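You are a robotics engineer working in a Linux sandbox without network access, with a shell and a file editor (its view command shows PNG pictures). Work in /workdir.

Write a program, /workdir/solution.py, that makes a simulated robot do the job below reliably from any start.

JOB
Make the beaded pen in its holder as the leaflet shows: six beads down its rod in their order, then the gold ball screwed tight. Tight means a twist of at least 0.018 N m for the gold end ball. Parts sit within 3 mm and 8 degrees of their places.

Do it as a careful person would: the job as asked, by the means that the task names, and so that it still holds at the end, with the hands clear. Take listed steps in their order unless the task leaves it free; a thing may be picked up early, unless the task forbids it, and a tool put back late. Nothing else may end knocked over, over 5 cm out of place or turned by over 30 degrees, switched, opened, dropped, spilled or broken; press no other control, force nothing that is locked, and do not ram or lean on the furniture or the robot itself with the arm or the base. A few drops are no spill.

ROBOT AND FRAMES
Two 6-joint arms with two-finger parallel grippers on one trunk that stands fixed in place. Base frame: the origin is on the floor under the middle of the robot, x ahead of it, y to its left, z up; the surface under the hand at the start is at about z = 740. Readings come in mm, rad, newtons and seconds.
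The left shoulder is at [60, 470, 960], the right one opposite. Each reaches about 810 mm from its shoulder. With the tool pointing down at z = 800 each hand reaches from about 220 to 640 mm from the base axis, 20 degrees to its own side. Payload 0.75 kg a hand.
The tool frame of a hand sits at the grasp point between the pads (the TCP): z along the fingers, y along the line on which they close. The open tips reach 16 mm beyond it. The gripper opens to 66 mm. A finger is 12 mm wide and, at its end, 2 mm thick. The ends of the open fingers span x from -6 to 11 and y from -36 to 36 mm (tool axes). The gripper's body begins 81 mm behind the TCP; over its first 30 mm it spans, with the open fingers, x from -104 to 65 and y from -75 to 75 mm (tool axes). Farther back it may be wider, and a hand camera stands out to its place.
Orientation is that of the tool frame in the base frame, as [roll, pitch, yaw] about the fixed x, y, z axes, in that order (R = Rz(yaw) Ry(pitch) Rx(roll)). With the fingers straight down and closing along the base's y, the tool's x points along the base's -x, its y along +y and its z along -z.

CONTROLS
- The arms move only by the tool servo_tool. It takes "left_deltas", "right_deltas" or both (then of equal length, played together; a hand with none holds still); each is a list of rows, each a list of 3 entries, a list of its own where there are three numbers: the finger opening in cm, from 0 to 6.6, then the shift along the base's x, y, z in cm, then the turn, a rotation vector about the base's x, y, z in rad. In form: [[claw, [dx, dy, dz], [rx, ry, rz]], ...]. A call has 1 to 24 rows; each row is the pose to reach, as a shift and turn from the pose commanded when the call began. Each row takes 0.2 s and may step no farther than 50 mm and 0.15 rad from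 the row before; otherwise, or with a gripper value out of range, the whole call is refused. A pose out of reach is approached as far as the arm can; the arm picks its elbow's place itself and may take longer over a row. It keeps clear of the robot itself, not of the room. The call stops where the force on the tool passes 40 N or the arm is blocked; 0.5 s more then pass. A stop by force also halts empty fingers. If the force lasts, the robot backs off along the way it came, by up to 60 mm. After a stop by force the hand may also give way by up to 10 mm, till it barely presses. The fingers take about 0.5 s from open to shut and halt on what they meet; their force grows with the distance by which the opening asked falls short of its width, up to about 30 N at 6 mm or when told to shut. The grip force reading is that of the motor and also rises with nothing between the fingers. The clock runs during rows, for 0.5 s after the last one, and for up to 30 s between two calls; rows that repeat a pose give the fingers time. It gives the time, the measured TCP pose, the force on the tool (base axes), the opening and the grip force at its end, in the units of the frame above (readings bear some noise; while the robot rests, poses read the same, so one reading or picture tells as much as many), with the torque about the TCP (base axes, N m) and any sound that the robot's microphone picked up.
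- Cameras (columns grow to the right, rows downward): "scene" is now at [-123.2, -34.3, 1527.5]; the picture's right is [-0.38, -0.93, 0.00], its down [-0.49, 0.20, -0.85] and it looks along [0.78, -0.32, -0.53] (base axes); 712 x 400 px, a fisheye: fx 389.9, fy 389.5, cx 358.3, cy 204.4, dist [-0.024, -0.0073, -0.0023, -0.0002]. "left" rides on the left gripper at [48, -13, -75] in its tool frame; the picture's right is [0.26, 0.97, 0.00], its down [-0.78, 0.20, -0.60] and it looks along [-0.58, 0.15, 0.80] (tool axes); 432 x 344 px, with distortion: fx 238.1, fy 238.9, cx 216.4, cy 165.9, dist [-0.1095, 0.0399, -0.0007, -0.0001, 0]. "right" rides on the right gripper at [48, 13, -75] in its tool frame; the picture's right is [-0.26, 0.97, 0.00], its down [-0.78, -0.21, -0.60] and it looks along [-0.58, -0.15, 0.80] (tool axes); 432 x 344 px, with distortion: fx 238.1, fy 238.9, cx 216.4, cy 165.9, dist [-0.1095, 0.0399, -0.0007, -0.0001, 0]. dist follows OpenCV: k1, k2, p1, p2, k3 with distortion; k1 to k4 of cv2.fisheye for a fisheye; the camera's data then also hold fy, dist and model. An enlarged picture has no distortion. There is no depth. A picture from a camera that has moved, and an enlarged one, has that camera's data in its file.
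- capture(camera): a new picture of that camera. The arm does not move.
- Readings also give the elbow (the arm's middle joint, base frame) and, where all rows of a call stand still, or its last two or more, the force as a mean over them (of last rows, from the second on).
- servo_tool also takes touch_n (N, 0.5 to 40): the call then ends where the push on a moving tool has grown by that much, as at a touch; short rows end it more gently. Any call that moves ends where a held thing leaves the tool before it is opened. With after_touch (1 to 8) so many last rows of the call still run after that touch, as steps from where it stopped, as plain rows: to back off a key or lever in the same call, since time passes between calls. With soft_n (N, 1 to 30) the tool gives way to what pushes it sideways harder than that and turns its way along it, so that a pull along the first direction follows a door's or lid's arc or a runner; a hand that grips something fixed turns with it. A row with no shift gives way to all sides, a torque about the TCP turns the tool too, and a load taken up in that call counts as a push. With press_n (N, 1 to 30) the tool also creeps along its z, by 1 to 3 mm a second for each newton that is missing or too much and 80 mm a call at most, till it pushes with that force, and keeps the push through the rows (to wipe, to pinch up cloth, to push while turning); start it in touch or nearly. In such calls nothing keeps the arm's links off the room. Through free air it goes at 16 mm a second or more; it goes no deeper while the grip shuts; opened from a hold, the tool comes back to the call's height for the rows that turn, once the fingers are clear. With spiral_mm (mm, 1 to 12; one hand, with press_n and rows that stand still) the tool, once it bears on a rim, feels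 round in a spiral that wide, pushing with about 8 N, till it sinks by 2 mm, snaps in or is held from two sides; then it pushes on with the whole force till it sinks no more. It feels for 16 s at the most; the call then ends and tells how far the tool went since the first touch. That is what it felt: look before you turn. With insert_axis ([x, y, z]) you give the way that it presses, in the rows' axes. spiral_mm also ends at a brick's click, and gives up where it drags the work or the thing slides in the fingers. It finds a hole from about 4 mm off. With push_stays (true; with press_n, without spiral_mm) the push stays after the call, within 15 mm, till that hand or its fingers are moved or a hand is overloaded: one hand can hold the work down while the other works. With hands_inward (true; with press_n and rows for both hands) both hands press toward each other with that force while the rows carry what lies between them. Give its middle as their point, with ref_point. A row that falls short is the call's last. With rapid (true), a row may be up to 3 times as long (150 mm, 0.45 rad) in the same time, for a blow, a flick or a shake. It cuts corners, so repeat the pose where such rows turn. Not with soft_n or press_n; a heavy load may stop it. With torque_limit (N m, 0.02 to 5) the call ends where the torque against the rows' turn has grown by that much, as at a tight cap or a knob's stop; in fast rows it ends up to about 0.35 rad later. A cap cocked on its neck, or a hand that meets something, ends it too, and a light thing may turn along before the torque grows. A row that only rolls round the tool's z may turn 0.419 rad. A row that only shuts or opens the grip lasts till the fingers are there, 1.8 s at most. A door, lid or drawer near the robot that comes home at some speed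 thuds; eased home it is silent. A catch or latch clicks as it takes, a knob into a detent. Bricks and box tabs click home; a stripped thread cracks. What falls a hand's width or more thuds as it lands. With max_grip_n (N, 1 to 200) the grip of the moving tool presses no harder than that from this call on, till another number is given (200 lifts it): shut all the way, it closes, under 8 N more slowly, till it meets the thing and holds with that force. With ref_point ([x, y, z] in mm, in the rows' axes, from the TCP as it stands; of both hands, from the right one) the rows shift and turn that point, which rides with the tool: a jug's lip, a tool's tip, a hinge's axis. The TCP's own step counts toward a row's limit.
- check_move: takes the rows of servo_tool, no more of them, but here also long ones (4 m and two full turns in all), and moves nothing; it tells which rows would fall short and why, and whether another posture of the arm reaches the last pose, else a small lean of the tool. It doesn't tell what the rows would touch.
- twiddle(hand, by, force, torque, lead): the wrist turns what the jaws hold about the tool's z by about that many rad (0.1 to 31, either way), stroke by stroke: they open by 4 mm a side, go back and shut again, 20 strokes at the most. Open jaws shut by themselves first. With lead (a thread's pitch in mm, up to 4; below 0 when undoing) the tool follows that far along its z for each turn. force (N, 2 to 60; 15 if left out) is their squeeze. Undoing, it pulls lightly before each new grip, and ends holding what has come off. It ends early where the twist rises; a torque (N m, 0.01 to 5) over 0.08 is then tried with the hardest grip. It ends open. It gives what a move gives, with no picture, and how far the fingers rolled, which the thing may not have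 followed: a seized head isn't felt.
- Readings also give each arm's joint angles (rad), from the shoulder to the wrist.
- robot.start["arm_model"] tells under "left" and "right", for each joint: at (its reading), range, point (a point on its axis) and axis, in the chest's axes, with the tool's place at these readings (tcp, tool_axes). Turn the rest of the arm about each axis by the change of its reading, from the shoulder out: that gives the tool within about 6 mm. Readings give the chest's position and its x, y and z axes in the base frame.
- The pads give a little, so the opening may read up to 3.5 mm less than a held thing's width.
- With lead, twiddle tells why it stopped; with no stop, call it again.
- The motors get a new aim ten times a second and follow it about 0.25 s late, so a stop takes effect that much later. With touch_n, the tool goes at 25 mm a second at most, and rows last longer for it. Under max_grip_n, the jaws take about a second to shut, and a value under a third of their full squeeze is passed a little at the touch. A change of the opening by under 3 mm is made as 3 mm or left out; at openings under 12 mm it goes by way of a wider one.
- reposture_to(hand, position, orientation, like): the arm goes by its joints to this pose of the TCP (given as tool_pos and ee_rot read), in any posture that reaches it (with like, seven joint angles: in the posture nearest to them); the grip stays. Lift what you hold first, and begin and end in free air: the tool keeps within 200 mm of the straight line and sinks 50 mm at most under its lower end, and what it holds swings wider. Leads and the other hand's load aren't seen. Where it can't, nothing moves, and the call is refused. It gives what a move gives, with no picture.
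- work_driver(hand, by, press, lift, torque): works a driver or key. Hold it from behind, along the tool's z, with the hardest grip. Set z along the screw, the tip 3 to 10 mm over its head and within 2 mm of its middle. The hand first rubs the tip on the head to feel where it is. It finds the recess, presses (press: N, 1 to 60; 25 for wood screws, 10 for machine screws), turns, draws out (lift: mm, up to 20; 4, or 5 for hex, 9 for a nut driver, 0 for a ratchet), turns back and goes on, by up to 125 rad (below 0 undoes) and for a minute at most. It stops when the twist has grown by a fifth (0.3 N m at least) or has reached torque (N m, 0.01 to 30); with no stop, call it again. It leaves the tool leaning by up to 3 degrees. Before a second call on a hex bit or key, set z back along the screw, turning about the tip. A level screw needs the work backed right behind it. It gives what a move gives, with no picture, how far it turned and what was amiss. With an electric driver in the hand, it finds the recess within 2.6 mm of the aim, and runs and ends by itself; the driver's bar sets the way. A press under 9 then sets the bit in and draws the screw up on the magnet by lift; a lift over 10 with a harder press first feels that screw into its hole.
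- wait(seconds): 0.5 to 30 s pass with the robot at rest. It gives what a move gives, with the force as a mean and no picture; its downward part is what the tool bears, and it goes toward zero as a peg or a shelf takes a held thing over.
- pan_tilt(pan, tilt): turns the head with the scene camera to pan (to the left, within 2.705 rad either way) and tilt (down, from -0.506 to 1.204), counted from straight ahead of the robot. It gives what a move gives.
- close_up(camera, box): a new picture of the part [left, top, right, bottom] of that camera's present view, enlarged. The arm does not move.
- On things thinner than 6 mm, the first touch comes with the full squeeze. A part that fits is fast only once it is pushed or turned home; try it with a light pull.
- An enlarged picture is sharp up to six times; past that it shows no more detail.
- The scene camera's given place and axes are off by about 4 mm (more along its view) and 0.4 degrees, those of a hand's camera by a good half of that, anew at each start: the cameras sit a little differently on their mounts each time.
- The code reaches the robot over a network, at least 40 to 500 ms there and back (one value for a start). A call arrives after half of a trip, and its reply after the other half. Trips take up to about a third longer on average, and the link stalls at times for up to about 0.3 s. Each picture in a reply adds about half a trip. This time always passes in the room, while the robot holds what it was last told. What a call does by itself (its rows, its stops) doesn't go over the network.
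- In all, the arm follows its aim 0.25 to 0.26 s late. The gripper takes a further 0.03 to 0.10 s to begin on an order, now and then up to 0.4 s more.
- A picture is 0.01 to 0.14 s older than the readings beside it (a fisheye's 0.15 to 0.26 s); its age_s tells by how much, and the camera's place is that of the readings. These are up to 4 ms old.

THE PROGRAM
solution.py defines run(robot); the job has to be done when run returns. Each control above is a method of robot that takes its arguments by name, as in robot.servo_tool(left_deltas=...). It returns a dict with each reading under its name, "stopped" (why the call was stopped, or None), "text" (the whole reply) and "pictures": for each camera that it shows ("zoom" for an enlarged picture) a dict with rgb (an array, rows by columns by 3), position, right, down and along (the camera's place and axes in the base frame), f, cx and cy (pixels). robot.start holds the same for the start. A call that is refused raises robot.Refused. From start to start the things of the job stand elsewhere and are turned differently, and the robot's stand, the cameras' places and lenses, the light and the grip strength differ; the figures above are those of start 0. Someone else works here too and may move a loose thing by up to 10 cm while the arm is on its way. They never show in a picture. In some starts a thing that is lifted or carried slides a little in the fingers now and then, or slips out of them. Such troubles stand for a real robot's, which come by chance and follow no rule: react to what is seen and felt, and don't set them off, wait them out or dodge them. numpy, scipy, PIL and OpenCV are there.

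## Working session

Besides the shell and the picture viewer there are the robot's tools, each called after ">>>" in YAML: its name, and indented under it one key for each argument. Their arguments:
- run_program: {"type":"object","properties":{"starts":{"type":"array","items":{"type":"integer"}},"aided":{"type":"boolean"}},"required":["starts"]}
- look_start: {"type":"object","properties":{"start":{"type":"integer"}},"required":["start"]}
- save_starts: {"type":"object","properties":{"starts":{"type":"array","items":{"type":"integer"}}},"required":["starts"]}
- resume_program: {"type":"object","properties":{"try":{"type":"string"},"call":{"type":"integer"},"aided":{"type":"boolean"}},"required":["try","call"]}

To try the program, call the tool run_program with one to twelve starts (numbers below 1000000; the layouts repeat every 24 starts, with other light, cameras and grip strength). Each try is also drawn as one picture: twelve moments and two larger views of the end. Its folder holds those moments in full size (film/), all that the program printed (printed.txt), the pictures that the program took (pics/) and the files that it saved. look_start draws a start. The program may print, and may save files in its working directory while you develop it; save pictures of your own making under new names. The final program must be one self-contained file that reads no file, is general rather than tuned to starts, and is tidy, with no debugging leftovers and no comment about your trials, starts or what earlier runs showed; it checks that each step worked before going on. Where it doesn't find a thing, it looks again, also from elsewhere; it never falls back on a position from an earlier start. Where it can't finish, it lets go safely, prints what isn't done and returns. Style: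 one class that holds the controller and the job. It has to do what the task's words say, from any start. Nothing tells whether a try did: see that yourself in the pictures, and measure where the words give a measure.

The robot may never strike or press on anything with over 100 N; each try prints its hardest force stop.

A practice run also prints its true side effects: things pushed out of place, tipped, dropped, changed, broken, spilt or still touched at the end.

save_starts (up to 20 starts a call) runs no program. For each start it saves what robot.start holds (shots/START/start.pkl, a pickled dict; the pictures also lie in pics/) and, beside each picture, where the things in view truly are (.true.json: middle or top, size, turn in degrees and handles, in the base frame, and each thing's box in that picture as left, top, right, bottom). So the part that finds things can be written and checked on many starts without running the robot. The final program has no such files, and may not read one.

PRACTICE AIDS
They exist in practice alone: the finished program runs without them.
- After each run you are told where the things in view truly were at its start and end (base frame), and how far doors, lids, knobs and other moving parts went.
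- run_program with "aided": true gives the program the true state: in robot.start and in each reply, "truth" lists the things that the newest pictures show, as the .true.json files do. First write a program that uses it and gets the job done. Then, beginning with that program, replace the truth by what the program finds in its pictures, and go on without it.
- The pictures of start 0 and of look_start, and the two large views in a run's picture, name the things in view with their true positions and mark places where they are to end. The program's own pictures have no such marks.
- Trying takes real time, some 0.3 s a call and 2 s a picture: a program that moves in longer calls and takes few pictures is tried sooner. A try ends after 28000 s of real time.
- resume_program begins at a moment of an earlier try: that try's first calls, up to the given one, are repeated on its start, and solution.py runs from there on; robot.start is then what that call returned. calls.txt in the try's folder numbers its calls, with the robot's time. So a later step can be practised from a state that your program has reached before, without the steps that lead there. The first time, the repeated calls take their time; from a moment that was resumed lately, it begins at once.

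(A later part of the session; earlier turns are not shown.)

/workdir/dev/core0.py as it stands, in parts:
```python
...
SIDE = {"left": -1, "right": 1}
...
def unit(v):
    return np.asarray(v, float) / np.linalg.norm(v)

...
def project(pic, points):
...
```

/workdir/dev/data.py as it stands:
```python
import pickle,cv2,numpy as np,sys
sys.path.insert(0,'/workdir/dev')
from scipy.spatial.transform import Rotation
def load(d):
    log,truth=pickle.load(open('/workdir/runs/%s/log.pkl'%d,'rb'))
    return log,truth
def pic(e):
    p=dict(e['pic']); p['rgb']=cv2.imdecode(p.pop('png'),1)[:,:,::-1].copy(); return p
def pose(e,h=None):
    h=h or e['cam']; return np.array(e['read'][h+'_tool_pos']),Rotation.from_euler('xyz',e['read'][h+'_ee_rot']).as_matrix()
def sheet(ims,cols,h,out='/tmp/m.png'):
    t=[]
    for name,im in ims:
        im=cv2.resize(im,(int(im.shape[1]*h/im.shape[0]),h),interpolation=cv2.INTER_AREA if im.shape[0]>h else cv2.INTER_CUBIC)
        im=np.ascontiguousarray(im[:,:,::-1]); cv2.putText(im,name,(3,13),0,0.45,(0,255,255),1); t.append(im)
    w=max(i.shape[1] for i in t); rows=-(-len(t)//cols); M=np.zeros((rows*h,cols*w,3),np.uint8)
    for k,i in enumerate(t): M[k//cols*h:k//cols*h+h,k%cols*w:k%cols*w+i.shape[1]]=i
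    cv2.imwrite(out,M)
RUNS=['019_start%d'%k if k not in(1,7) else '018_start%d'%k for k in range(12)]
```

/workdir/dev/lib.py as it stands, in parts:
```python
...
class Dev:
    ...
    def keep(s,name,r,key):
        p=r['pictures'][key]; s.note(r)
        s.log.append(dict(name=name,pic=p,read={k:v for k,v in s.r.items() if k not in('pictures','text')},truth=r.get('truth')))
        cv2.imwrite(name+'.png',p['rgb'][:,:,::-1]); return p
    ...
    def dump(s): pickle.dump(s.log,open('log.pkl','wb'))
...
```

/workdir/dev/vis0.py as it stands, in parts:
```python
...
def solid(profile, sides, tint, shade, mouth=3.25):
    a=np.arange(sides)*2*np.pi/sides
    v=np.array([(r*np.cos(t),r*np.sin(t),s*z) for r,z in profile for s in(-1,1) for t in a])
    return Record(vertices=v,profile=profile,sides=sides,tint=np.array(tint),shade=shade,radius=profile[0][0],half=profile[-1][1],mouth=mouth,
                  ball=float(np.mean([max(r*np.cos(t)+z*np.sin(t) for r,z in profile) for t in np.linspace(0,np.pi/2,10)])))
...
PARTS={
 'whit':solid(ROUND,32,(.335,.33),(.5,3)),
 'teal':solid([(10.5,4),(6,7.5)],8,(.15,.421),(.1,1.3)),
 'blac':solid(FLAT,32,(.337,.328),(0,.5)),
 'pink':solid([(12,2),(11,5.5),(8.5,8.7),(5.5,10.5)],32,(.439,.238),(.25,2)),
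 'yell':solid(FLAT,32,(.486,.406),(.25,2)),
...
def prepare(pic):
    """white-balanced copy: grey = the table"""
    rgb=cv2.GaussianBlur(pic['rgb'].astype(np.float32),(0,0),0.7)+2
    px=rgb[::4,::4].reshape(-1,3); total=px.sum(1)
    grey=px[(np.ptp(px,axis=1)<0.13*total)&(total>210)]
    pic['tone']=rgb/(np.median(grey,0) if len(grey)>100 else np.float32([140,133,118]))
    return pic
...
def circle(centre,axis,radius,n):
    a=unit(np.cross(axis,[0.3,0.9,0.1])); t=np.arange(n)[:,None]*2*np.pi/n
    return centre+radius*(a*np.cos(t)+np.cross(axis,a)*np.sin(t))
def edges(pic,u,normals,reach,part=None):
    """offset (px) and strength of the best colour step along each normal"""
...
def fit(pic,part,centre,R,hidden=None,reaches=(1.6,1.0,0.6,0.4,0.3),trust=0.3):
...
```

View /tmp/m.png

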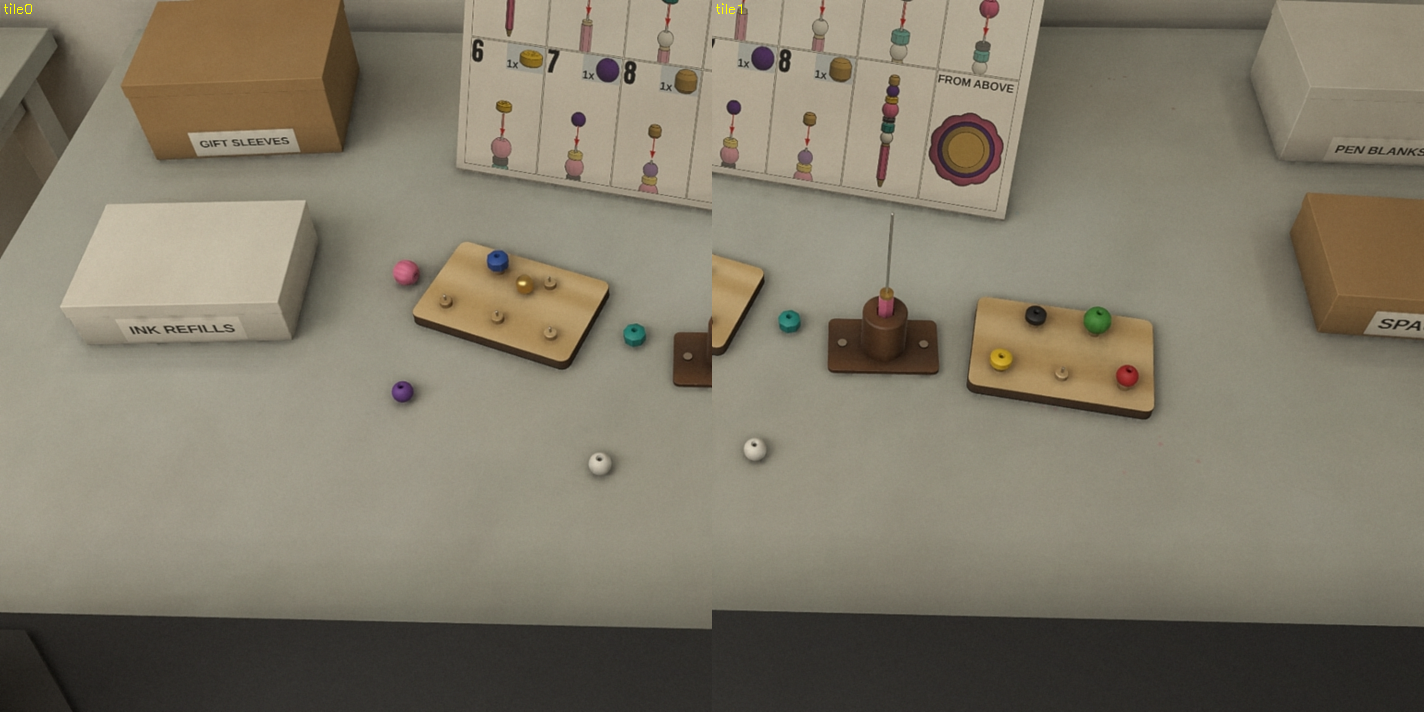

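```bash
cd /workdir && cat > /tmp/a.py <<'E'
import sys; sys.path.insert(0,'/workdir/dev')
from data import *
from vis0 import *
out=pickle.load(open('/tmp/fits.pkl','rb'))
ims=[]
for n in ('teal','pink','yell','gold','purp','whit'):
    o=sorted([x for x in out if x[2]==n and x[1][:4]=='near'],key=lambda x:-x[3].score)
    pick=o[:2]
    if n=='pink': pick=o[:2]+[x for x in o if x[5]>45][:2]
    if n in('purp','whit'): pick=o[:1]
    for k,name,_,f,*_r in pick:
        log,truth=load(RUNS[k]); e=[e for e in log if e['name']==name][0]; p=pic(e)
        c=project(p,f.centre); s=int(15*p['f']/np.linalg.norm(f.centre-p['position']))
        ims.append((f'{k} {n} {s/15:.1f}',cv2.getRectSubPix(p['rgb'],(2*s,2*s),tuple(map(float,c)))))
sheet(ims,4,330)
E
python3 /tmp/a.py
```

```text
(no output)
```

View /tmp/m.png

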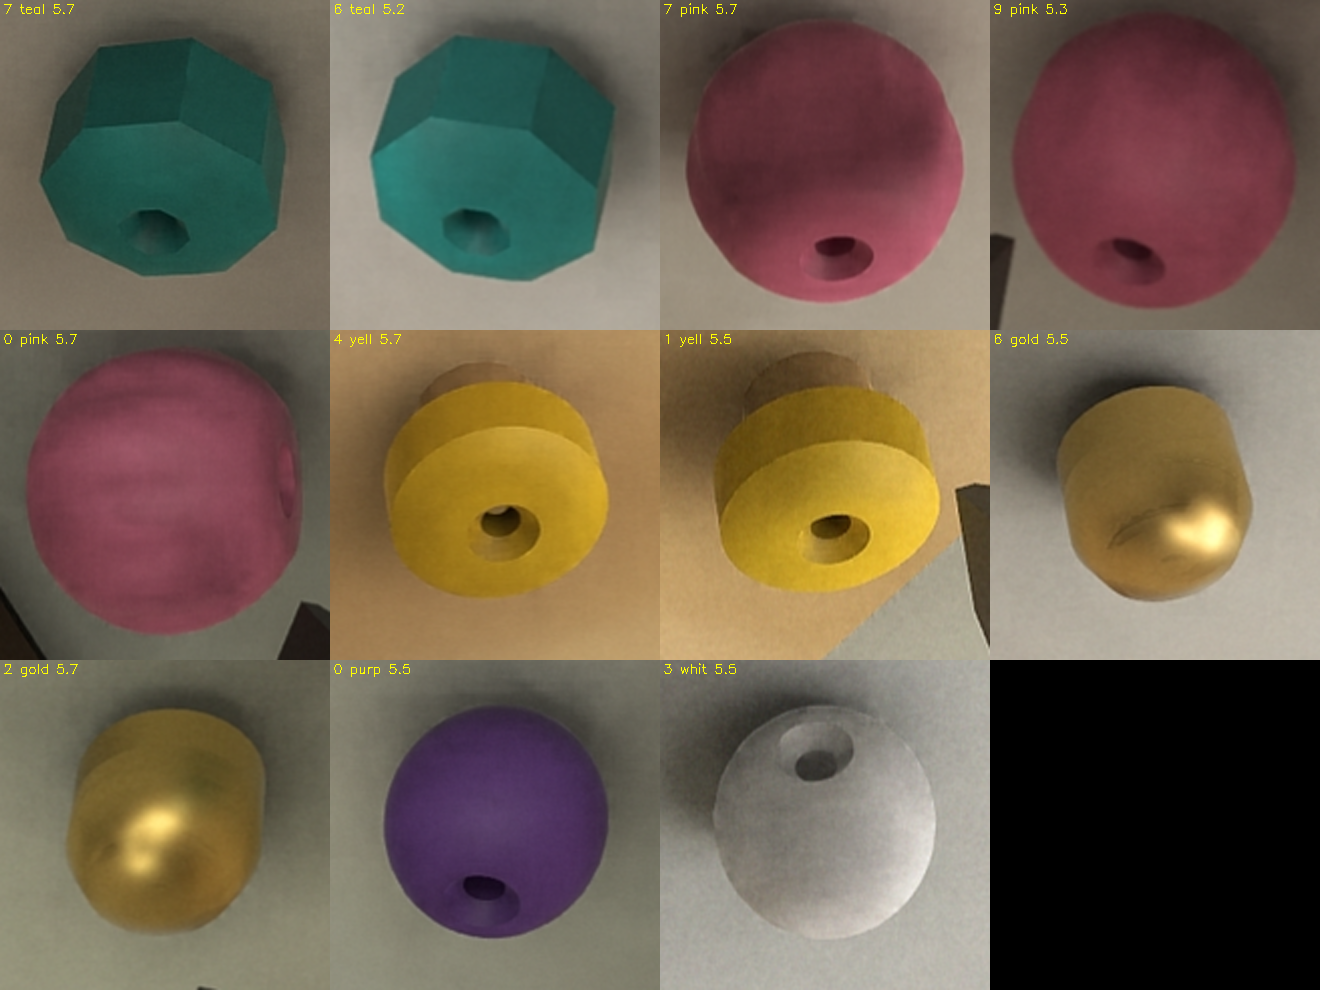

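```bash
cd /workdir && cat > dev/t_prof.py <<'E'
import sys; sys.path.insert(0,'/workdir/dev')
from data import *
from vis0 import *
from scipy.optimize import minimize
np.set_printoptions(precision=2,suppress=True,linewidth=160)
out=pickle.load(open('/tmp/fits.pkl','rb'))
logs={k:load(RUNS[k])[0] for k in range(12)}
def ell(c,h):
    a=np.linspace(0,np.arcsin(min(h/c,1)),8); return np.c_[9.5*np.cos(a),c*np.sin(a)]
models={'teal':(lambda x:([(10.5,x[0]),(x[1],7.5)],x[2]),[4,4,3.3]),
 'yell':(lambda x:([(9.5,x[0]),(x[1],5)],x[2]),[3.5,4,3.3]),
 'gold':(lambda x:([(8,x[0]),(x[1],8)],0),[4.5,3.5]),
 'pink':(lambda x:([(12,x[0]),(x[1],5.5),(x[2],8.5),(x[3],10.5)],x[4]),[2,11,8.5,4,3.3]),
 'purp':(lambda x:(ell(x[0],8.5),x[1]),[9.1,3.3])}
for n in sys.argv[1:]:
    fn,x0=models[n]
    o=[x for x in out if x[2]==n and x[3].score>.55 and (x[3].hole>.35 or n=='gold')]
    o=sorted(o,key=lambda x:x[1][:4]!='near')[:14]
    P=[(prepare(pic([e for e in logs[x[0]] if e['name']==x[1]][0])),x[3]) for x in o]
    def cost(x,show=False):
        prof,m=fn(x); part=solid(prof,PARTS[n].sides,PARTS[n].tint,PARTS[n].shade,m)
        fs=[fit(p,part,f.centre,f.R,reaches=(0.8,0.5,0.5)) for p,f in P]
        c=np.mean([np.mean(np.where(f.w>0.01,np.minimum(f.res**2,0.25**2),0.25**2)) for f in fs])**.5
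        if show: print(n,np.array(x),round(c,3),np.median([f.score for f in fs]).round(2),np.median([f.hole for f in fs]).round(2),np.degrees([np.arccos(abs(f.R[2,2])) for f in fs]).round())
        return c
    cost(x0,True)
    r=minimize(cost,x0,method='Nelder-Mead',options=dict(initial_simplex=np.vstack([x0,x0+0.5*np.eye(len(x0))]),maxfev=35*len(x0),xatol=.03,fatol=1e-3))
    cost(r.x,True)
E
(python3 dev/t_prof.py teal yell gold > /tmp/o1 & python3 dev/t_prof.py pink purp > /tmp/o2; wait); cat /tmp/o1 /tmp/o2
```

```text
teal [4.  4.  3.3] 0.125 0.75 0.49 [6. 7. 4. 1. 6. 3. 3. 3. 1. 3. 3. 6. 4. 4.]
teal [4.52 4.57 2.96] 0.079 0.89 0.78 [2. 4. 1. 3. 2. 4. 0. 2. 3. 3. 2. 2. 1. 4.]
yell [3.5 4.  3.3] 0.088 0.83 0.78 [3. 1. 4. 4. 4. 5. 4. 3. 3. 6. 4. 2. 3. 1.]
yell [3.21 4.29 3.19] 0.078 0.88 0.8 [2. 2. 4. 4. 3. 4. 3. 2. 2. 5. 3. 1. 2. 2.]
gold [4.5 3.5] 0.136 0.66 0.0 [ 4.  6. 19.  6.  3.  2.  3.  2. 19.  3.  4.  6. 11.  1.]
gold [4.95 4.62] 0.115 0.75 0.0 [ 4.  1.  1.  4.  3.  3.  4.  2.  1.  4.  7.  1. 14.  0.]
pink [ 2.  11.   8.5  4.   3.3] 0.152 0.62 0.47 [3. 3. 5. 3. 4. 3. 4. 3. 3. 1. 1. 2. 3. 4.]
pink [ 2.49 10.9   9.04  3.84  3.09] 0.117 0.69 0.86 [2. 4. 4. 3. 3. 3. 1. 2. 2. 1. 0. 2. 4. 4.]
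purp [9.1 3.3] 0.106 0.88 0.55 [ 2.  2. 28.  4.  2.  2.  4.  3.  1.  4.  3.  0.  2.  2.]
purp [9.25 3.87] 0.094 0.92 0.53 [ 3.  1. 29.  4.  1.  2.  4.  3.  4.  3.  3.  1.  3.  0.]
```

```bash
cd /workdir && python3 - <<'E'
import re
s=open('dev/t_prof.py').read()
s=s.replace(""" 'purp':(lambda x:(ell(x[0],8.5),x[1]),[9.1,3.3])}""",""" 'purp':(lambda x:([(9.5,x[0]),(x[1],3.3),(x[2],5.2),(x[3],7),(x[4],8.5)],x[5]),[1.2,8.9,7.9,6.2,3.9,3.15])}
models['pink']=(lambda x:([(12,x[0]),(x[1],x[2]),(x[3],10.5)],3.1),[3,9,8.4,4.2])""")
s=s.replace("x[3].score>.55 and","x[3].score>.55 and abs(x[3].R[2,2])>.97 and")
open('dev/t_prof.py','w').write(s)
E
(python3 dev/t_prof.py pink > /tmp/o1 & python3 dev/t_prof.py purp > /tmp/o2; wait); cat /tmp/o1 /tmp/o2
```

```text
pink [3.  9.  8.4 4.2] 0.135 0.59 0.82 [1. 4. 4. 3. 3. 3. 3. 2. 2. 1. 0. 1. 4. 4.]
pink [3.49 8.99 8.41 4.37] 0.132 0.61 0.83 [1. 4. 4. 4. 3. 2. 3. 2. 3. 1. 0. 1. 4. 4.]
purp [1.2  8.9  7.9  6.2  3.9  3.15] 0.088 0.89 0.74 [2. 1. 4. 1. 2. 4. 3. 1. 3. 3. 1. 2. 1. 5.]
purp [0.96 8.93 7.94 6.34 4.21 3.1 ] 0.078 0.92 0.77 [2. 1. 4. 1. 2. 4. 3. 1. 3. 3. 1. 2. 1. 5.]
```

```bash
cd /workdir && cat > /tmp/a.py <<'E'
import sys; sys.path.insert(0,'/workdir/dev')
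from data import *
from vis0 import *
ims=[]
for k in (0,3,7,10):
    log,truth=load(RUNS[k])
    for e in log:
        if e['name']=='fing36': ims.append((f"{k} {e['cam']}",pic(e)['rgb']))
log,truth=load(RUNS[2])
ims+=[(e['name'],pic(e)['rgb']) for e in log if e['name'] in('full_rod','rod0','rod1','rod2')][:4]
sheet(ims,4,280)
E
python3 /tmp/a.py; cat dev/fing.py | head -60
```

```text
import sys; sys.path.insert(0,'/workdir/dev')
from lib import *
np.set_printoptions(linewidth=200,suppress=True,precision=2)
def corner(pic,p,R,side,op):
    g=cv2.GaussianBlur(pic['rgb'].max(2).astype(np.float32),(0,0),0.8)
    P=p+R@[6,side*op/2,16]; u=project(pic,P)[0]
    inside=project(pic,p+R@[10,side*(op/2+3),0])[0].astype(int); inside=np.clip(inside,3,[g.shape[1]-4,g.shape[0]-4])
    dark=g[inside[1],inside[0]]; lit=np.percentile(g,75)
    m=(g<(dark+lit)/2).astype(np.uint8); n,lab=cv2.connectedComponents(m); m=lab==lab[inside[1],inside[0]]
    d=unit(project(pic,P+R@[0.5,-side*0.7,0.7])[0]-u)
    Y,X=np.nonzero(m); Q=np.stack([X,Y],1); Q=Q[np.linalg.norm(Q-u,axis=1)<pic['f']*0.09]
    s=Q@d; return Q[s>s.max()-1].mean(0)
out={}
for i in range(12):
    L=pickle.load(open(f'/workdir/runs/011_start{i}/log.pkl','rb'))
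    for h in SH:
        A=[];b=[]
        for e in L:
            if e['name'] in [f'{h}_{o}' for o in (60,40,14)]:
                r=e['read'];p=np.array(r[h+'_tool_pos']);R=rpy(r[h+'_ee_rot']);op=r[h+'_opening'];pic=e['pic']
                for side in (1,-1):
                    v=ray(pic,corner(pic,p,R,side,op))@R; c=(pic['position']-p)@R; M=np.eye(3)-np.outer(v,v)
                    A.append(np.c_[M,M@[0,side,0]]); b.append(M@(c-[0,side*op/2,0]))
        A=np.vstack(A);b=np.concatenate(b);x=np.linalg.lstsq(A,b,rcond=None)[0]
        print(i,h,x,np.abs(A@x-b).max().round(2),c); out[i,h]=x
print(np.median(list(out.values()),0))
```

View /tmp/m.png

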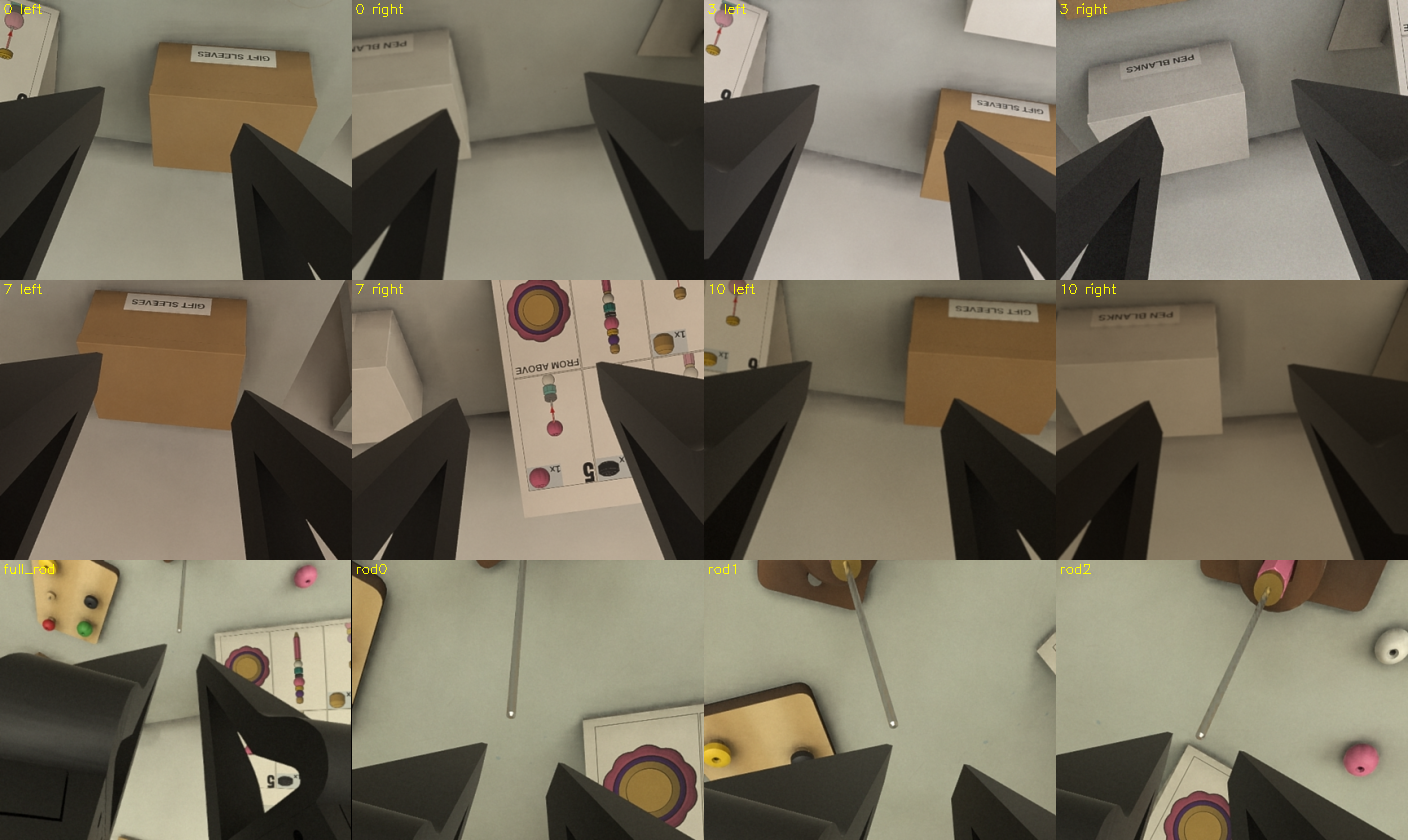

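```bash
cd /workdir && cat > dev/t_fing.py <<'E'
import sys; sys.path.insert(0,'/workdir/dev')
from data import *
from vis0 import *
from scipy.optimize import least_squares
np.set_printoptions(precision=3,suppress=True,linewidth=160)
def finger(m,side,op):
    xp,xm,th,sp,sm,so,si,g,zt=m
    return np.array([(x,side*(op/2+g+y),zt-s) for s in(0,40) for x in(xp+sp*s,xm-sm*s) for y in(si*s,th+so*s)])
sets=[]
for k in range(12):
    log,_=load(RUNS[k])
    for h in SIDE:
        L=[]
        for e in log:
            if e['name'][:4]=='fing' and e['cam']==h:
                p=prepare(pic(e)); P,R=pose(e)
                for key in('position','right','down','along'): p[key]=(p[key]-P*(key=='position'))@R
                L.append((p,e['read'][h+'_opening']))
        sets.append((k,h,L))
m=np.array([9.3,-3.3,2,.31,.31,.45,0,0,15.7]); D=np.zeros((len(sets),3))
BL=PARTS['blac']; BL.shade=(0,.6)
def measure(m,d,L,reach):
    out=[]
    for p,op in L:
        sc=p['f']/100
        for side in(1,-1):
            V=finger(m,side,op)+d
            u=project(p,V); idx=cv2.convexHull(u.astype(np.float32),returnPoints=False)[:,0]; idx=np.append(idx,idx[0])
            for a,b in zip(idx,idx[1:]):
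                ln=np.linalg.norm(V[a]-V[b]); t=np.arange(.7,ln-.5,1.0)/ln
                P=V[a]+t[:,None]*(V[b]-V[a]); keep=P[:,2]>-10
                if not keep.any(): continue
                P,t=P[keep],t[keep]; N=np.tile(unit(u[b]-u[a])[::-1]*[1,-1],(len(P),1))
                off,st=edges(p,project(p,P),N,reach*sc,BL)
                ok=st>.03
                out.append((p,op,side,a,b,t[ok],N[ok],(project(p,P)+N*off[:,None])[ok],sc))
    return out
def resid(m,d,M):
    r=[]
    for p,op,side,a,b,t,N,U,sc in M:
        V=finger(m,side,op)+d; r.append(((project(p,V[a]+t[:,None]*(V[b]-V[a]))-U)*N).sum(1)/sc)
    return np.concatenate(r)
for it,reach in enumerate((4,2.5,1.5,1,.7,.6,.6,.6)):
    Ms=[measure(m,D[i],s[2],reach) for i,s in enumerate(sets)]
    if it<2:
        for i,M in enumerate(Ms): D[i]=least_squares(lambda d:resid(m,d,M),D[i],loss='cauchy',f_scale=reach/4).x
    else:
        # joint gauss-newton
        n=len(m); H=np.zeros((n+D.size,)*2); g=np.zeros(n+D.size)
        for i,M in enumerate(Ms):
            r=resid(m,D[i],M); J=np.array([(resid(m+1e-3*e[:n],D[i]+1e-3*e[n:],M)-r)/1e-3 for e in np.eye(n+3)]).T
            w=1/(1+(r/(reach/4))**2); ix=np.r_[np.arange(n),n+3*i+np.arange(3)]
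            H[np.ix_(ix,ix)]+=(J.T*w)@J; g[ix]-=(J.T*w)@r
        pr=np.r_[[1e-3]*n,[.02]*D.size]; pr[8]=1e3; x=np.linalg.solve(H+np.diag(pr),g-pr*np.r_[np.zeros(n),D.ravel()])
        m+=x[:n]; D+=x[n:].reshape(-1,3)
    print(it,m,np.median([np.median(np.abs(resid(m,D[i],M))) for i,M in enumerate(Ms)]).round(3),D.mean(0),D.std(0))
for i,M in enumerate(Ms):
    ds=[least_squares(lambda d:resid(m,d,[x for x in M if x[1]==op]),D[i],loss='cauchy',f_scale=.1).x for _,op in sets[i][2]]
    r=resid(m,D[i],M); print(sets[i][:2],D[i].round(2),(ds[0]-ds[1]).round(2),len(r),np.percentile(np.abs(r),[50,90]).round(2),[op for _,op in sets[i][2]])
pickle.dump((m,{s[:2]:d for s,d in zip(sets,D)}),open('/workdir/dev/fing.pkl','wb'))
E
python3 dev/t_fing.py
```

```text
0 [ 9.3  -3.3   2.    0.31  0.31  0.45  0.    0.   15.7 ] 0.725 [ 2.386 -0.348 -9.298] [1.348 1.284 1.724]
1 [ 9.3  -3.3   2.    0.31  0.31  0.45  0.    0.   15.7 ] 0.628 [  2.805  -0.335 -10.48 ] [1.55  1.37  1.313]
2 [10.22  -1.168  2.603  0.209  0.178  0.479  0.025  0.314 15.698] 0.168 [ 0.006 -0.346 -4.668] [1.541 1.283 1.405]
3 [ 9.721 -1.164  2.376  0.21   0.205  0.429  0.044  0.136 15.697] 0.099 [-0.001 -0.359 -2.548] [1.526 1.311 1.576]
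4 [ 9.57  -1.186  2.276  0.203  0.236  0.439  0.057  0.089 15.696] 0.093 [-0.    -0.387 -1.819] [1.525 1.362 1.617]
5 [ 9.5   -1.191  2.171  0.198  0.264  0.448  0.067  0.069 15.695] 0.095 [-0.    -0.385 -1.439] [1.514 1.395 1.67 ]
6 [ 9.458 -1.148  2.127  0.196  0.289  0.452  0.076  0.041 15.694] 0.097 [ 0.    -0.381 -1.218] [1.519 1.418 1.732]
7 [ 9.375 -1.081  2.059  0.195  0.317  0.455  0.086  0.01  15.694] 0.092 [-0.    -0.374 -0.87 ] [1.531 1.433 1.788]
(0, 'left') [-1.61 -1.22 -1.56] [ 0.24 -0.13  0.16] 243 [0.11 0.31] [35.9, 16.0]
(0, 'right') [ 1.33 -1.51  0.91] [-0.52 -0.17  1.81] 262 [0.09 0.19] [35.9, 16.0]
(1, 'left') [ 0.7  -1.92 -0.52] [-0.26 -0.06  0.64] 251 [0.05 0.2 ] [36.0, 16.0]
(1, 'right') [-1.12  1.   -0.38] [-0.1   0.36  0.32] 251 [0.12 0.29] [36.0, 16.0]
(2, 'left') [ 2.99  1.55 -3.26] [0.14 0.16 0.8 ] 230 [0.12 0.37] [36.0, 16.0]
(2, 'right') [ 0.62 -1.52 -1.3 ] [-0.38 -0.18  1.07] 251 [0.06 0.18] [36.0, 16.0]
(3, 'left') [-0.48  1.36 -0.85] [-0.06  0.12  0.64] 252 [0.07 0.23] [36.0, 16.0]
(3, 'right') [ 1.09 -1.39 -2.55] [-0.29  0.16  0.89] 230 [0.09 0.27] [36.0, 16.0]
(4, 'left') [ 2.12  0.98 -3.96] [-0.5   0.6   1.98] 216 [0.17 0.29] [36.0, 15.9]
(4, 'right') [-0.61  0.85 -2.97] [-0.5  -0.13  1.51] 238 [0.09 0.17] [36.0, 15.9]
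(5, 'left') [-0.45  2.04  0.97] [-0.37 -0.01  0.25] 264 [0.13 0.25] [35.9, 16.0]
(5, 'right') [-0.62 -0.72 -4.02] [-0.18 -0.39  1.15] 224 [0.16 0.26] [35.9, 16.0]
(6, 'left') [-0.17 -0.97  1.76] [ 0.38  0.28 -0.01] 271 [0.15 0.36] [36.0, 16.1]
(6, 'right') [ 1.38 -2.42 -0.8 ] [ 0.56  0.28 -1.47] 238 [0.03 0.19] [36.0, 16.1]
(7, 'left') [ 1.02 -1.75 -0.83] [-0.52  0.14  1.5 ] 251 [0.06 0.23] [36.0, 15.9]
(7, 'right') [-1.35  0.5  -0.56] [-0.54 -0.23  1.41] 253 [0.04 0.26] [36.0, 15.9]
(8, 'left') [ 2.1  -0.13 -1.77] [-0.26  0.07  0.72] 240 [0.04 0.18] [36.0, 16.0]
(8, 'right') [-3.59 -1.01  0.33] [-0.79 -0.2   1.89] 260 [0.07 0.22] [36.0, 16.0]
(9, 'left') [-2.64  1.45  3.45] [-0.66  0.43  1.07] 277 [0.11 0.4 ] [36.1, 16.0]
(9, 'right') [0.65 1.19 0.71] [-0.51 -0.11  1.28] 268 [0.05 0.19] [36.1, 16.0]
(10, 'left') [ 0.84 -0.43 -2.51] [-0.17 -0.03  1.88] 233 [0.13 0.47] [36.0, 15.9]
(10, 'right') [-0.29 -2.58 -0.64] [-0.9  -0.22  2.24] 249 [0.08 0.22] [36.0, 15.9]
(11, 'left') [-1.91 -2.76  0.9 ] [-0.31  0.44  1.17] 261 [0.12 0.27] [35.9, 15.9]
(11, 'right') [ 0.    0.44 -1.43] [0.12 0.02 0.6 ] 246 [0.1  0.33] [35.9, 15.9]
```

```bash
cd /workdir && python3 - <<'E'
s=open('dev/t_fing.py').read()
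s=s.replace("def finger(m,side,op):\n    xp,xm,th,sp,sm,so,si,g,zt=m\n    return np.array([(x,side*(op/2+g+y),zt-s) for s in(0,40) for x in(xp+sp*s,xm-sm*s) for y in(si*s,th+so*s)])",
"def finger(m,side,op):\n    xp,xm,th,sp,sm,so,si,g,zt,zb,xo=m\n    return np.array([(x-(xo*s*o if i==0 else 0),side*(op/2+g+y),zt-s+zb*i*(s==0)) for s in(0,40) for i,x in enumerate((xp+sp*s,xm-sm*s)) for o,y in enumerate((si*s,th+so*s))])")
s=s.replace("m=np.array([9.3,-3.3,2,.31,.31,.45,0,0,15.7]); D=np.zeros((len(sets),3))","m=np.array([9.3,-1.2,2,.2,.3,.45,0.08,0,15.7,0,0]); D=np.zeros((len(sets),6))")
s=s.replace("V=finger(m,side,op)+d\n","V=finger(m,side,op)+d[:3]\n")
s=s.replace("V=finger(m,side,op)+d; r.append(((project(p,V[a]+t[:,None]*(V[b]-V[a]))-U)*N).sum(1)/sc)","V=finger(m,side,op+d[4]); V=V+d[:3]+np.cross(p['along']*d[5]/50,V-[3,0,11]); r.append(((project(p,V[a]+t[:,None]*(V[b]-V[a]))-U)*N).sum(1)/sc+d[3])")
s=s.replace("D[i]=least_squares(lambda d:resid(m,d,M),D[i],loss='cauchy',f_scale=reach/4).x","D[i,:3]=least_squares(lambda d:resid(m,np.r_[d,0,0,0],M),D[i,:3],loss='cauchy',f_scale=reach/4).x")
s=s.replace("np.eye(n+3)","np.eye(n+6)").replace("n+3*i+np.arange(3)","n+6*i+np.arange(6)").replace("[.02]*D.size]","[.02,.02,.02,.02,1,.5]*len(D)]").replace("reshape(-1,3)","reshape(-1,6)")
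s=s.replace("(4,2.5,1.5,1,.7,.6,.6,.6)","(4,2.5,1.5,1,.7,.6,.6,.6,.5,.5,.5,.5)")
s=s.replace("ds=[least_squares(lambda d:resid(m,d,[x for x in M if x[1]==op]),D[i],","ds=[least_squares(lambda d:resid(m,np.r_[d,D[i,3:]],[x for x in M if x[1]==op]),D[i,:3],")
s=s.replace("    print(it,m,","    if it>9: print(it,m,").replace(",[op for _,op in sets[i][2]])",")")
open('dev/t_fing.py','w').write(s)
E
python3 dev/t_fing.py
```

```text
10 [11.044 -0.786  2.658  1.084  0.364  0.441  0.102  0.121 15.701 -0.144  0.878] 0.035 [-0.    -0.417  0.085  0.2    0.    -0.001] [1.431 1.482 1.417 0.093 0.034 0.137]
11 [10.796 -0.804  2.658  1.101  0.367  0.441  0.102  0.125 15.701 -0.113  0.878] 0.033 [-0.    -0.426  0.043  0.185  0.    -0.003] [1.409 1.474 1.369 0.086 0.038 0.141]
(0, 'left') [-1.19 -1.18 -1.16  0.34 -0.    0.12] [-0.15 -0.11 -1.52] 146 [0.03 0.39]
(0, 'right') [ 1.3  -1.57  2.42  0.23  0.02  0.16] [-0.02  0.02  0.31] 158 [0.02 0.06]
(1, 'left') [ 0.79 -1.93  0.26  0.23  0.08 -0.18] [ 0.04 -0.13 -0.12] 158 [0.07 0.16]
(1, 'right') [-0.6   1.05  0.    0.24 -0.03  0.04] [-0.6 -0.3  0.8] 142 [0.04 0.36]
(2, 'left') [ 3.07  1.61 -1.85  0.24 -0.06 -0.15] [0.34 0.09 0.15] 145 [0.06 0.14]
(2, 'right') [ 0.56 -1.51  0.05  0.18 -0.04  0.31] [ 0.03 -0.01 -0.07] 152 [0.01 0.04]
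(3, 'left') [-0.45  1.39  0.33  0.23 -0.03 -0.2 ] [0.06 0.08 0.21] 155 [0.03 0.07]
(3, 'right') [ 0.48 -1.45 -1.4   0.08  0.02 -0.13] [ 0.3   0.48 -2.8 ] 133 [0.1  0.37]
(4, 'left') [ 0.63  1.35 -0.78 -0.04 -0.05  0.04] [ 0.54  0.31 -0.29] 145 [0.18 0.54]
(4, 'right') [-0.58  0.75 -2.07  0.13 -0.02 -0.01] [ 0.03 -0.02  0.07] 184 [0.02 0.23]
(5, 'left') [-0.43  2.04  1.87  0.21  0.06 -0.13] [-0.14 -0.06 -0.21] 166 [0.04 0.08]
(5, 'right') [-2.06 -0.94 -0.74  0.04  0.02  0.06] [-0.15  0.1  -1.6 ] 156 [0.03 0.27]
(6, 'left') [ 0.86 -1.17  1.1   0.23 -0.04  0.03] [-0.72 -0.08 -0.37] 143 [0.16 0.46]
(6, 'right') [ 1.49 -2.43  0.1   0.24 -0.    0.06] [ 0.01  0.01 -0.1 ] 145 [0.01 0.08]
(7, 'left') [ 0.82 -1.66  0.54  0.14  0.   -0.09] [0.03 0.02 0.1 ] 155 [0.01 0.03]
(7, 'right') [-1.46  0.46  0.57  0.12 -0.03  0.2 ] [ 0.03 -0.08 -0.12] 158 [0.04 0.09]
(8, 'left') [ 2.16 -0.11 -1.02  0.2  -0.   -0.2 ] [ 0.02 -0.   -0.33] 154 [0.02 0.06]
(8, 'right') [-3.58 -1.13  1.64  0.17  0.02 -0.04] [-0.1  -0.01  0.16] 156 [0.01 0.03]
(9, 'left') [-1.5   1.01  1.53  0.28  0.01  0.01] [-0.39  0.16  1.63] 139 [0.03 0.2 ]
(9, 'right') [ 0.44  1.16  2.09  0.16 -0.    0.23] [-0.05  0.03 -0.08] 162 [0.02 0.04]
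(10, 'left') [ 0.86 -0.4  -2.25  0.25  0.05 -0.03] [-0.04 -0.17 -1.19] 139 [0.06 0.13]
(10, 'right') [-0.84 -2.81  1.88  0.04  0.07  0.09] [-0.1   0.02  0.08] 155 [0.03 0.11]
(11, 'left') [-1.   -3.06 -1.4   0.26 -0.06 -0.02] [ 0.12  0.03 -1.34] 123 [0.07 0.28]
(11, 'right') [ 0.22  0.32 -0.66  0.24  0.01 -0.22] [ 0.1  -0.02  0.33] 146 [0.02 0.04]
```

```bash
cd /workdir && sed -i 's/pr\[8\]=1e3;/pr[8]=1e3; pr[10]=1e9;/' dev/t_fing.py && sed -i 's/(4,2.5,1.5,1,.7,.6,.6,.6,.5,.5,.5,.5)/(4,2.5,2,1.5,1.5,1,1,.7,.6,.5,.5)/' dev/t_fing.py && python3 dev/t_fing.py
```

```text
10 [ 9.239 -0.941  1.908  0.199  0.344  0.441  0.098 -0.273 15.703 -0.286  0.   ] 0.044 [ 0.001 -0.393  0.539 -0.176 -0.    -0.027] [1.641 1.459 2.02  0.066 0.14  0.138]
(0, 'left') [-1.28 -1.17 -0.63 -0.17 -0.15  0.28] [-0.06 -0.03  0.76] 256 [0.05 0.22]
(0, 'right') [ 1.29 -1.57  2.59 -0.24 -0.1  -0.03] [-0.08 -0.01  0.56] 277 [0.04 0.12]
(1, 'left') [ 0.76 -1.91  0.6  -0.18  0.08 -0.03] [ 0.01 -0.13 -0.1 ] 261 [0.04 0.1 ]
(1, 'right') [-0.45  1.07 -0.66 -0.19 -0.3  -0.23] [ 0.22  0.14 -0.77] 246 [0.07 0.12]
(2, 'left') [ 3.19  1.58 -1.78 -0.15 -0.04 -0.02] [0.2  0.14 0.55] 243 [0.07 0.43]
(2, 'right') [ 0.53 -1.52  0.37 -0.22  0.01  0.14] [ 0.01 -0.02  0.03] 262 [0.02 0.06]
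(3, 'left') [-0.34  1.37  0.42 -0.22 -0.15 -0.04] [-0.08  0.14  0.63] 261 [0.04 0.16]
(3, 'right') [ 1.09 -1.36 -1.34 -0.12 -0.12 -0.05] [-0.6  0.1  1.6] 242 [0.07 0.31]
(4, 'left') [ 1.88  1.12 -2.04 -0.09 -0.03 -0.01] [-0.85  0.76  2.81] 241 [0.06 0.41]
(4, 'right') [-0.45  0.77 -1.95 -0.23  0.04 -0.19] [-0.05 -0.05  0.3 ] 242 [0.02 0.07]
(5, 'left') [-0.64  2.12  2.69 -0.17  0.23  0.03] [-0.   -0.12 -0.73] 281 [0.07 0.17]
(5, 'right') [-0.83 -0.75 -1.97 -0.17 -0.02  0.14] [ 0.03 -0.31  0.53] 242 [0.09 0.31]
(6, 'left') [ 0.84 -1.44  0.29 -0.08 -0.29 -0.15] [ 0.2   0.08 -0.05] 262 [0.09 0.34]
(6, 'right') [ 1.44 -2.43  0.4  -0.18 -0.   -0.06] [ 0.03  0.01 -0.07] 258 [0.02 0.07]
(7, 'left') [ 0.91 -1.66  0.8  -0.21  0.11  0.08] [-0.06  0.04  0.27] 266 [0.02 0.06]
(7, 'right') [-1.41  0.45  1.   -0.23  0.06  0.  ] [-0.01 -0.09  0.04] 268 [0.03 0.07]
(8, 'left') [ 2.17 -0.08 -0.58 -0.22  0.02  0.04] [ 0.07 -0.01 -0.26] 249 [0.03 0.07]
(8, 'right') [-3.71 -1.15  2.13 -0.25  0.06 -0.17] [-0.06 -0.01  0.02] 278 [0.03 0.07]
(9, 'left') [-3.71  1.48  6.82  0.01  0.28 -0.16] [-2.42  0.66  5.58] 277 [0.09 0.41]
(9, 'right') [ 0.45  1.14  2.53 -0.18  0.13  0.05] [-0.05  0.02  0.06] 282 [0.02 0.06]
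(10, 'left') [ 0.87 -0.38 -1.06 -0.15  0.09  0.07] [-0.05 -0.16 -0.02] 202 [0.06 0.16]
(10, 'right') [-0.76 -2.81  2.16 -0.3   0.17 -0.08] [-0.26 -0.06  0.63] 270 [0.03 0.09]
(11, 'left') [-2.13 -2.62  2.62 -0.09  0.03  0.1 ] [-0.57  0.54  1.69] 281 [0.05 0.37]
(11, 'right') [ 0.34  0.33 -0.47 -0.21 -0.11 -0.38] [-0.01 -0.05  0.66] 256 [0.03 0.24]
```

```bash
cd /workdir && cat >> dev/t_fing.py <<'E'
ims=[]
for i,(k,h,L) in enumerate(sets):
    if (k,h) not in((9,'left'),(4,'left'),(6,'left')): continue
    for p,op in L:
        im=cv2.resize((255*(p['rgb']/255.)**.6).astype(np.uint8),None,fx=2,fy=2)
        for x in Ms[i]:
            if x[1]!=op: continue
            for u,r in zip(x[7],resid(m,D[i],[x])): cv2.circle(im,tuple(np.round(u*2+.5).astype(int)),2,(0,255,0) if abs(r)<.1 else (255,0,0) if r>0 else (0,0,255),-1)
        ims.append((f'{k}{h}',im[130:600]))
sheet(ims,2,380)
E
python3 dev/t_fing.py >/dev/null
```

```text
(no output)
```

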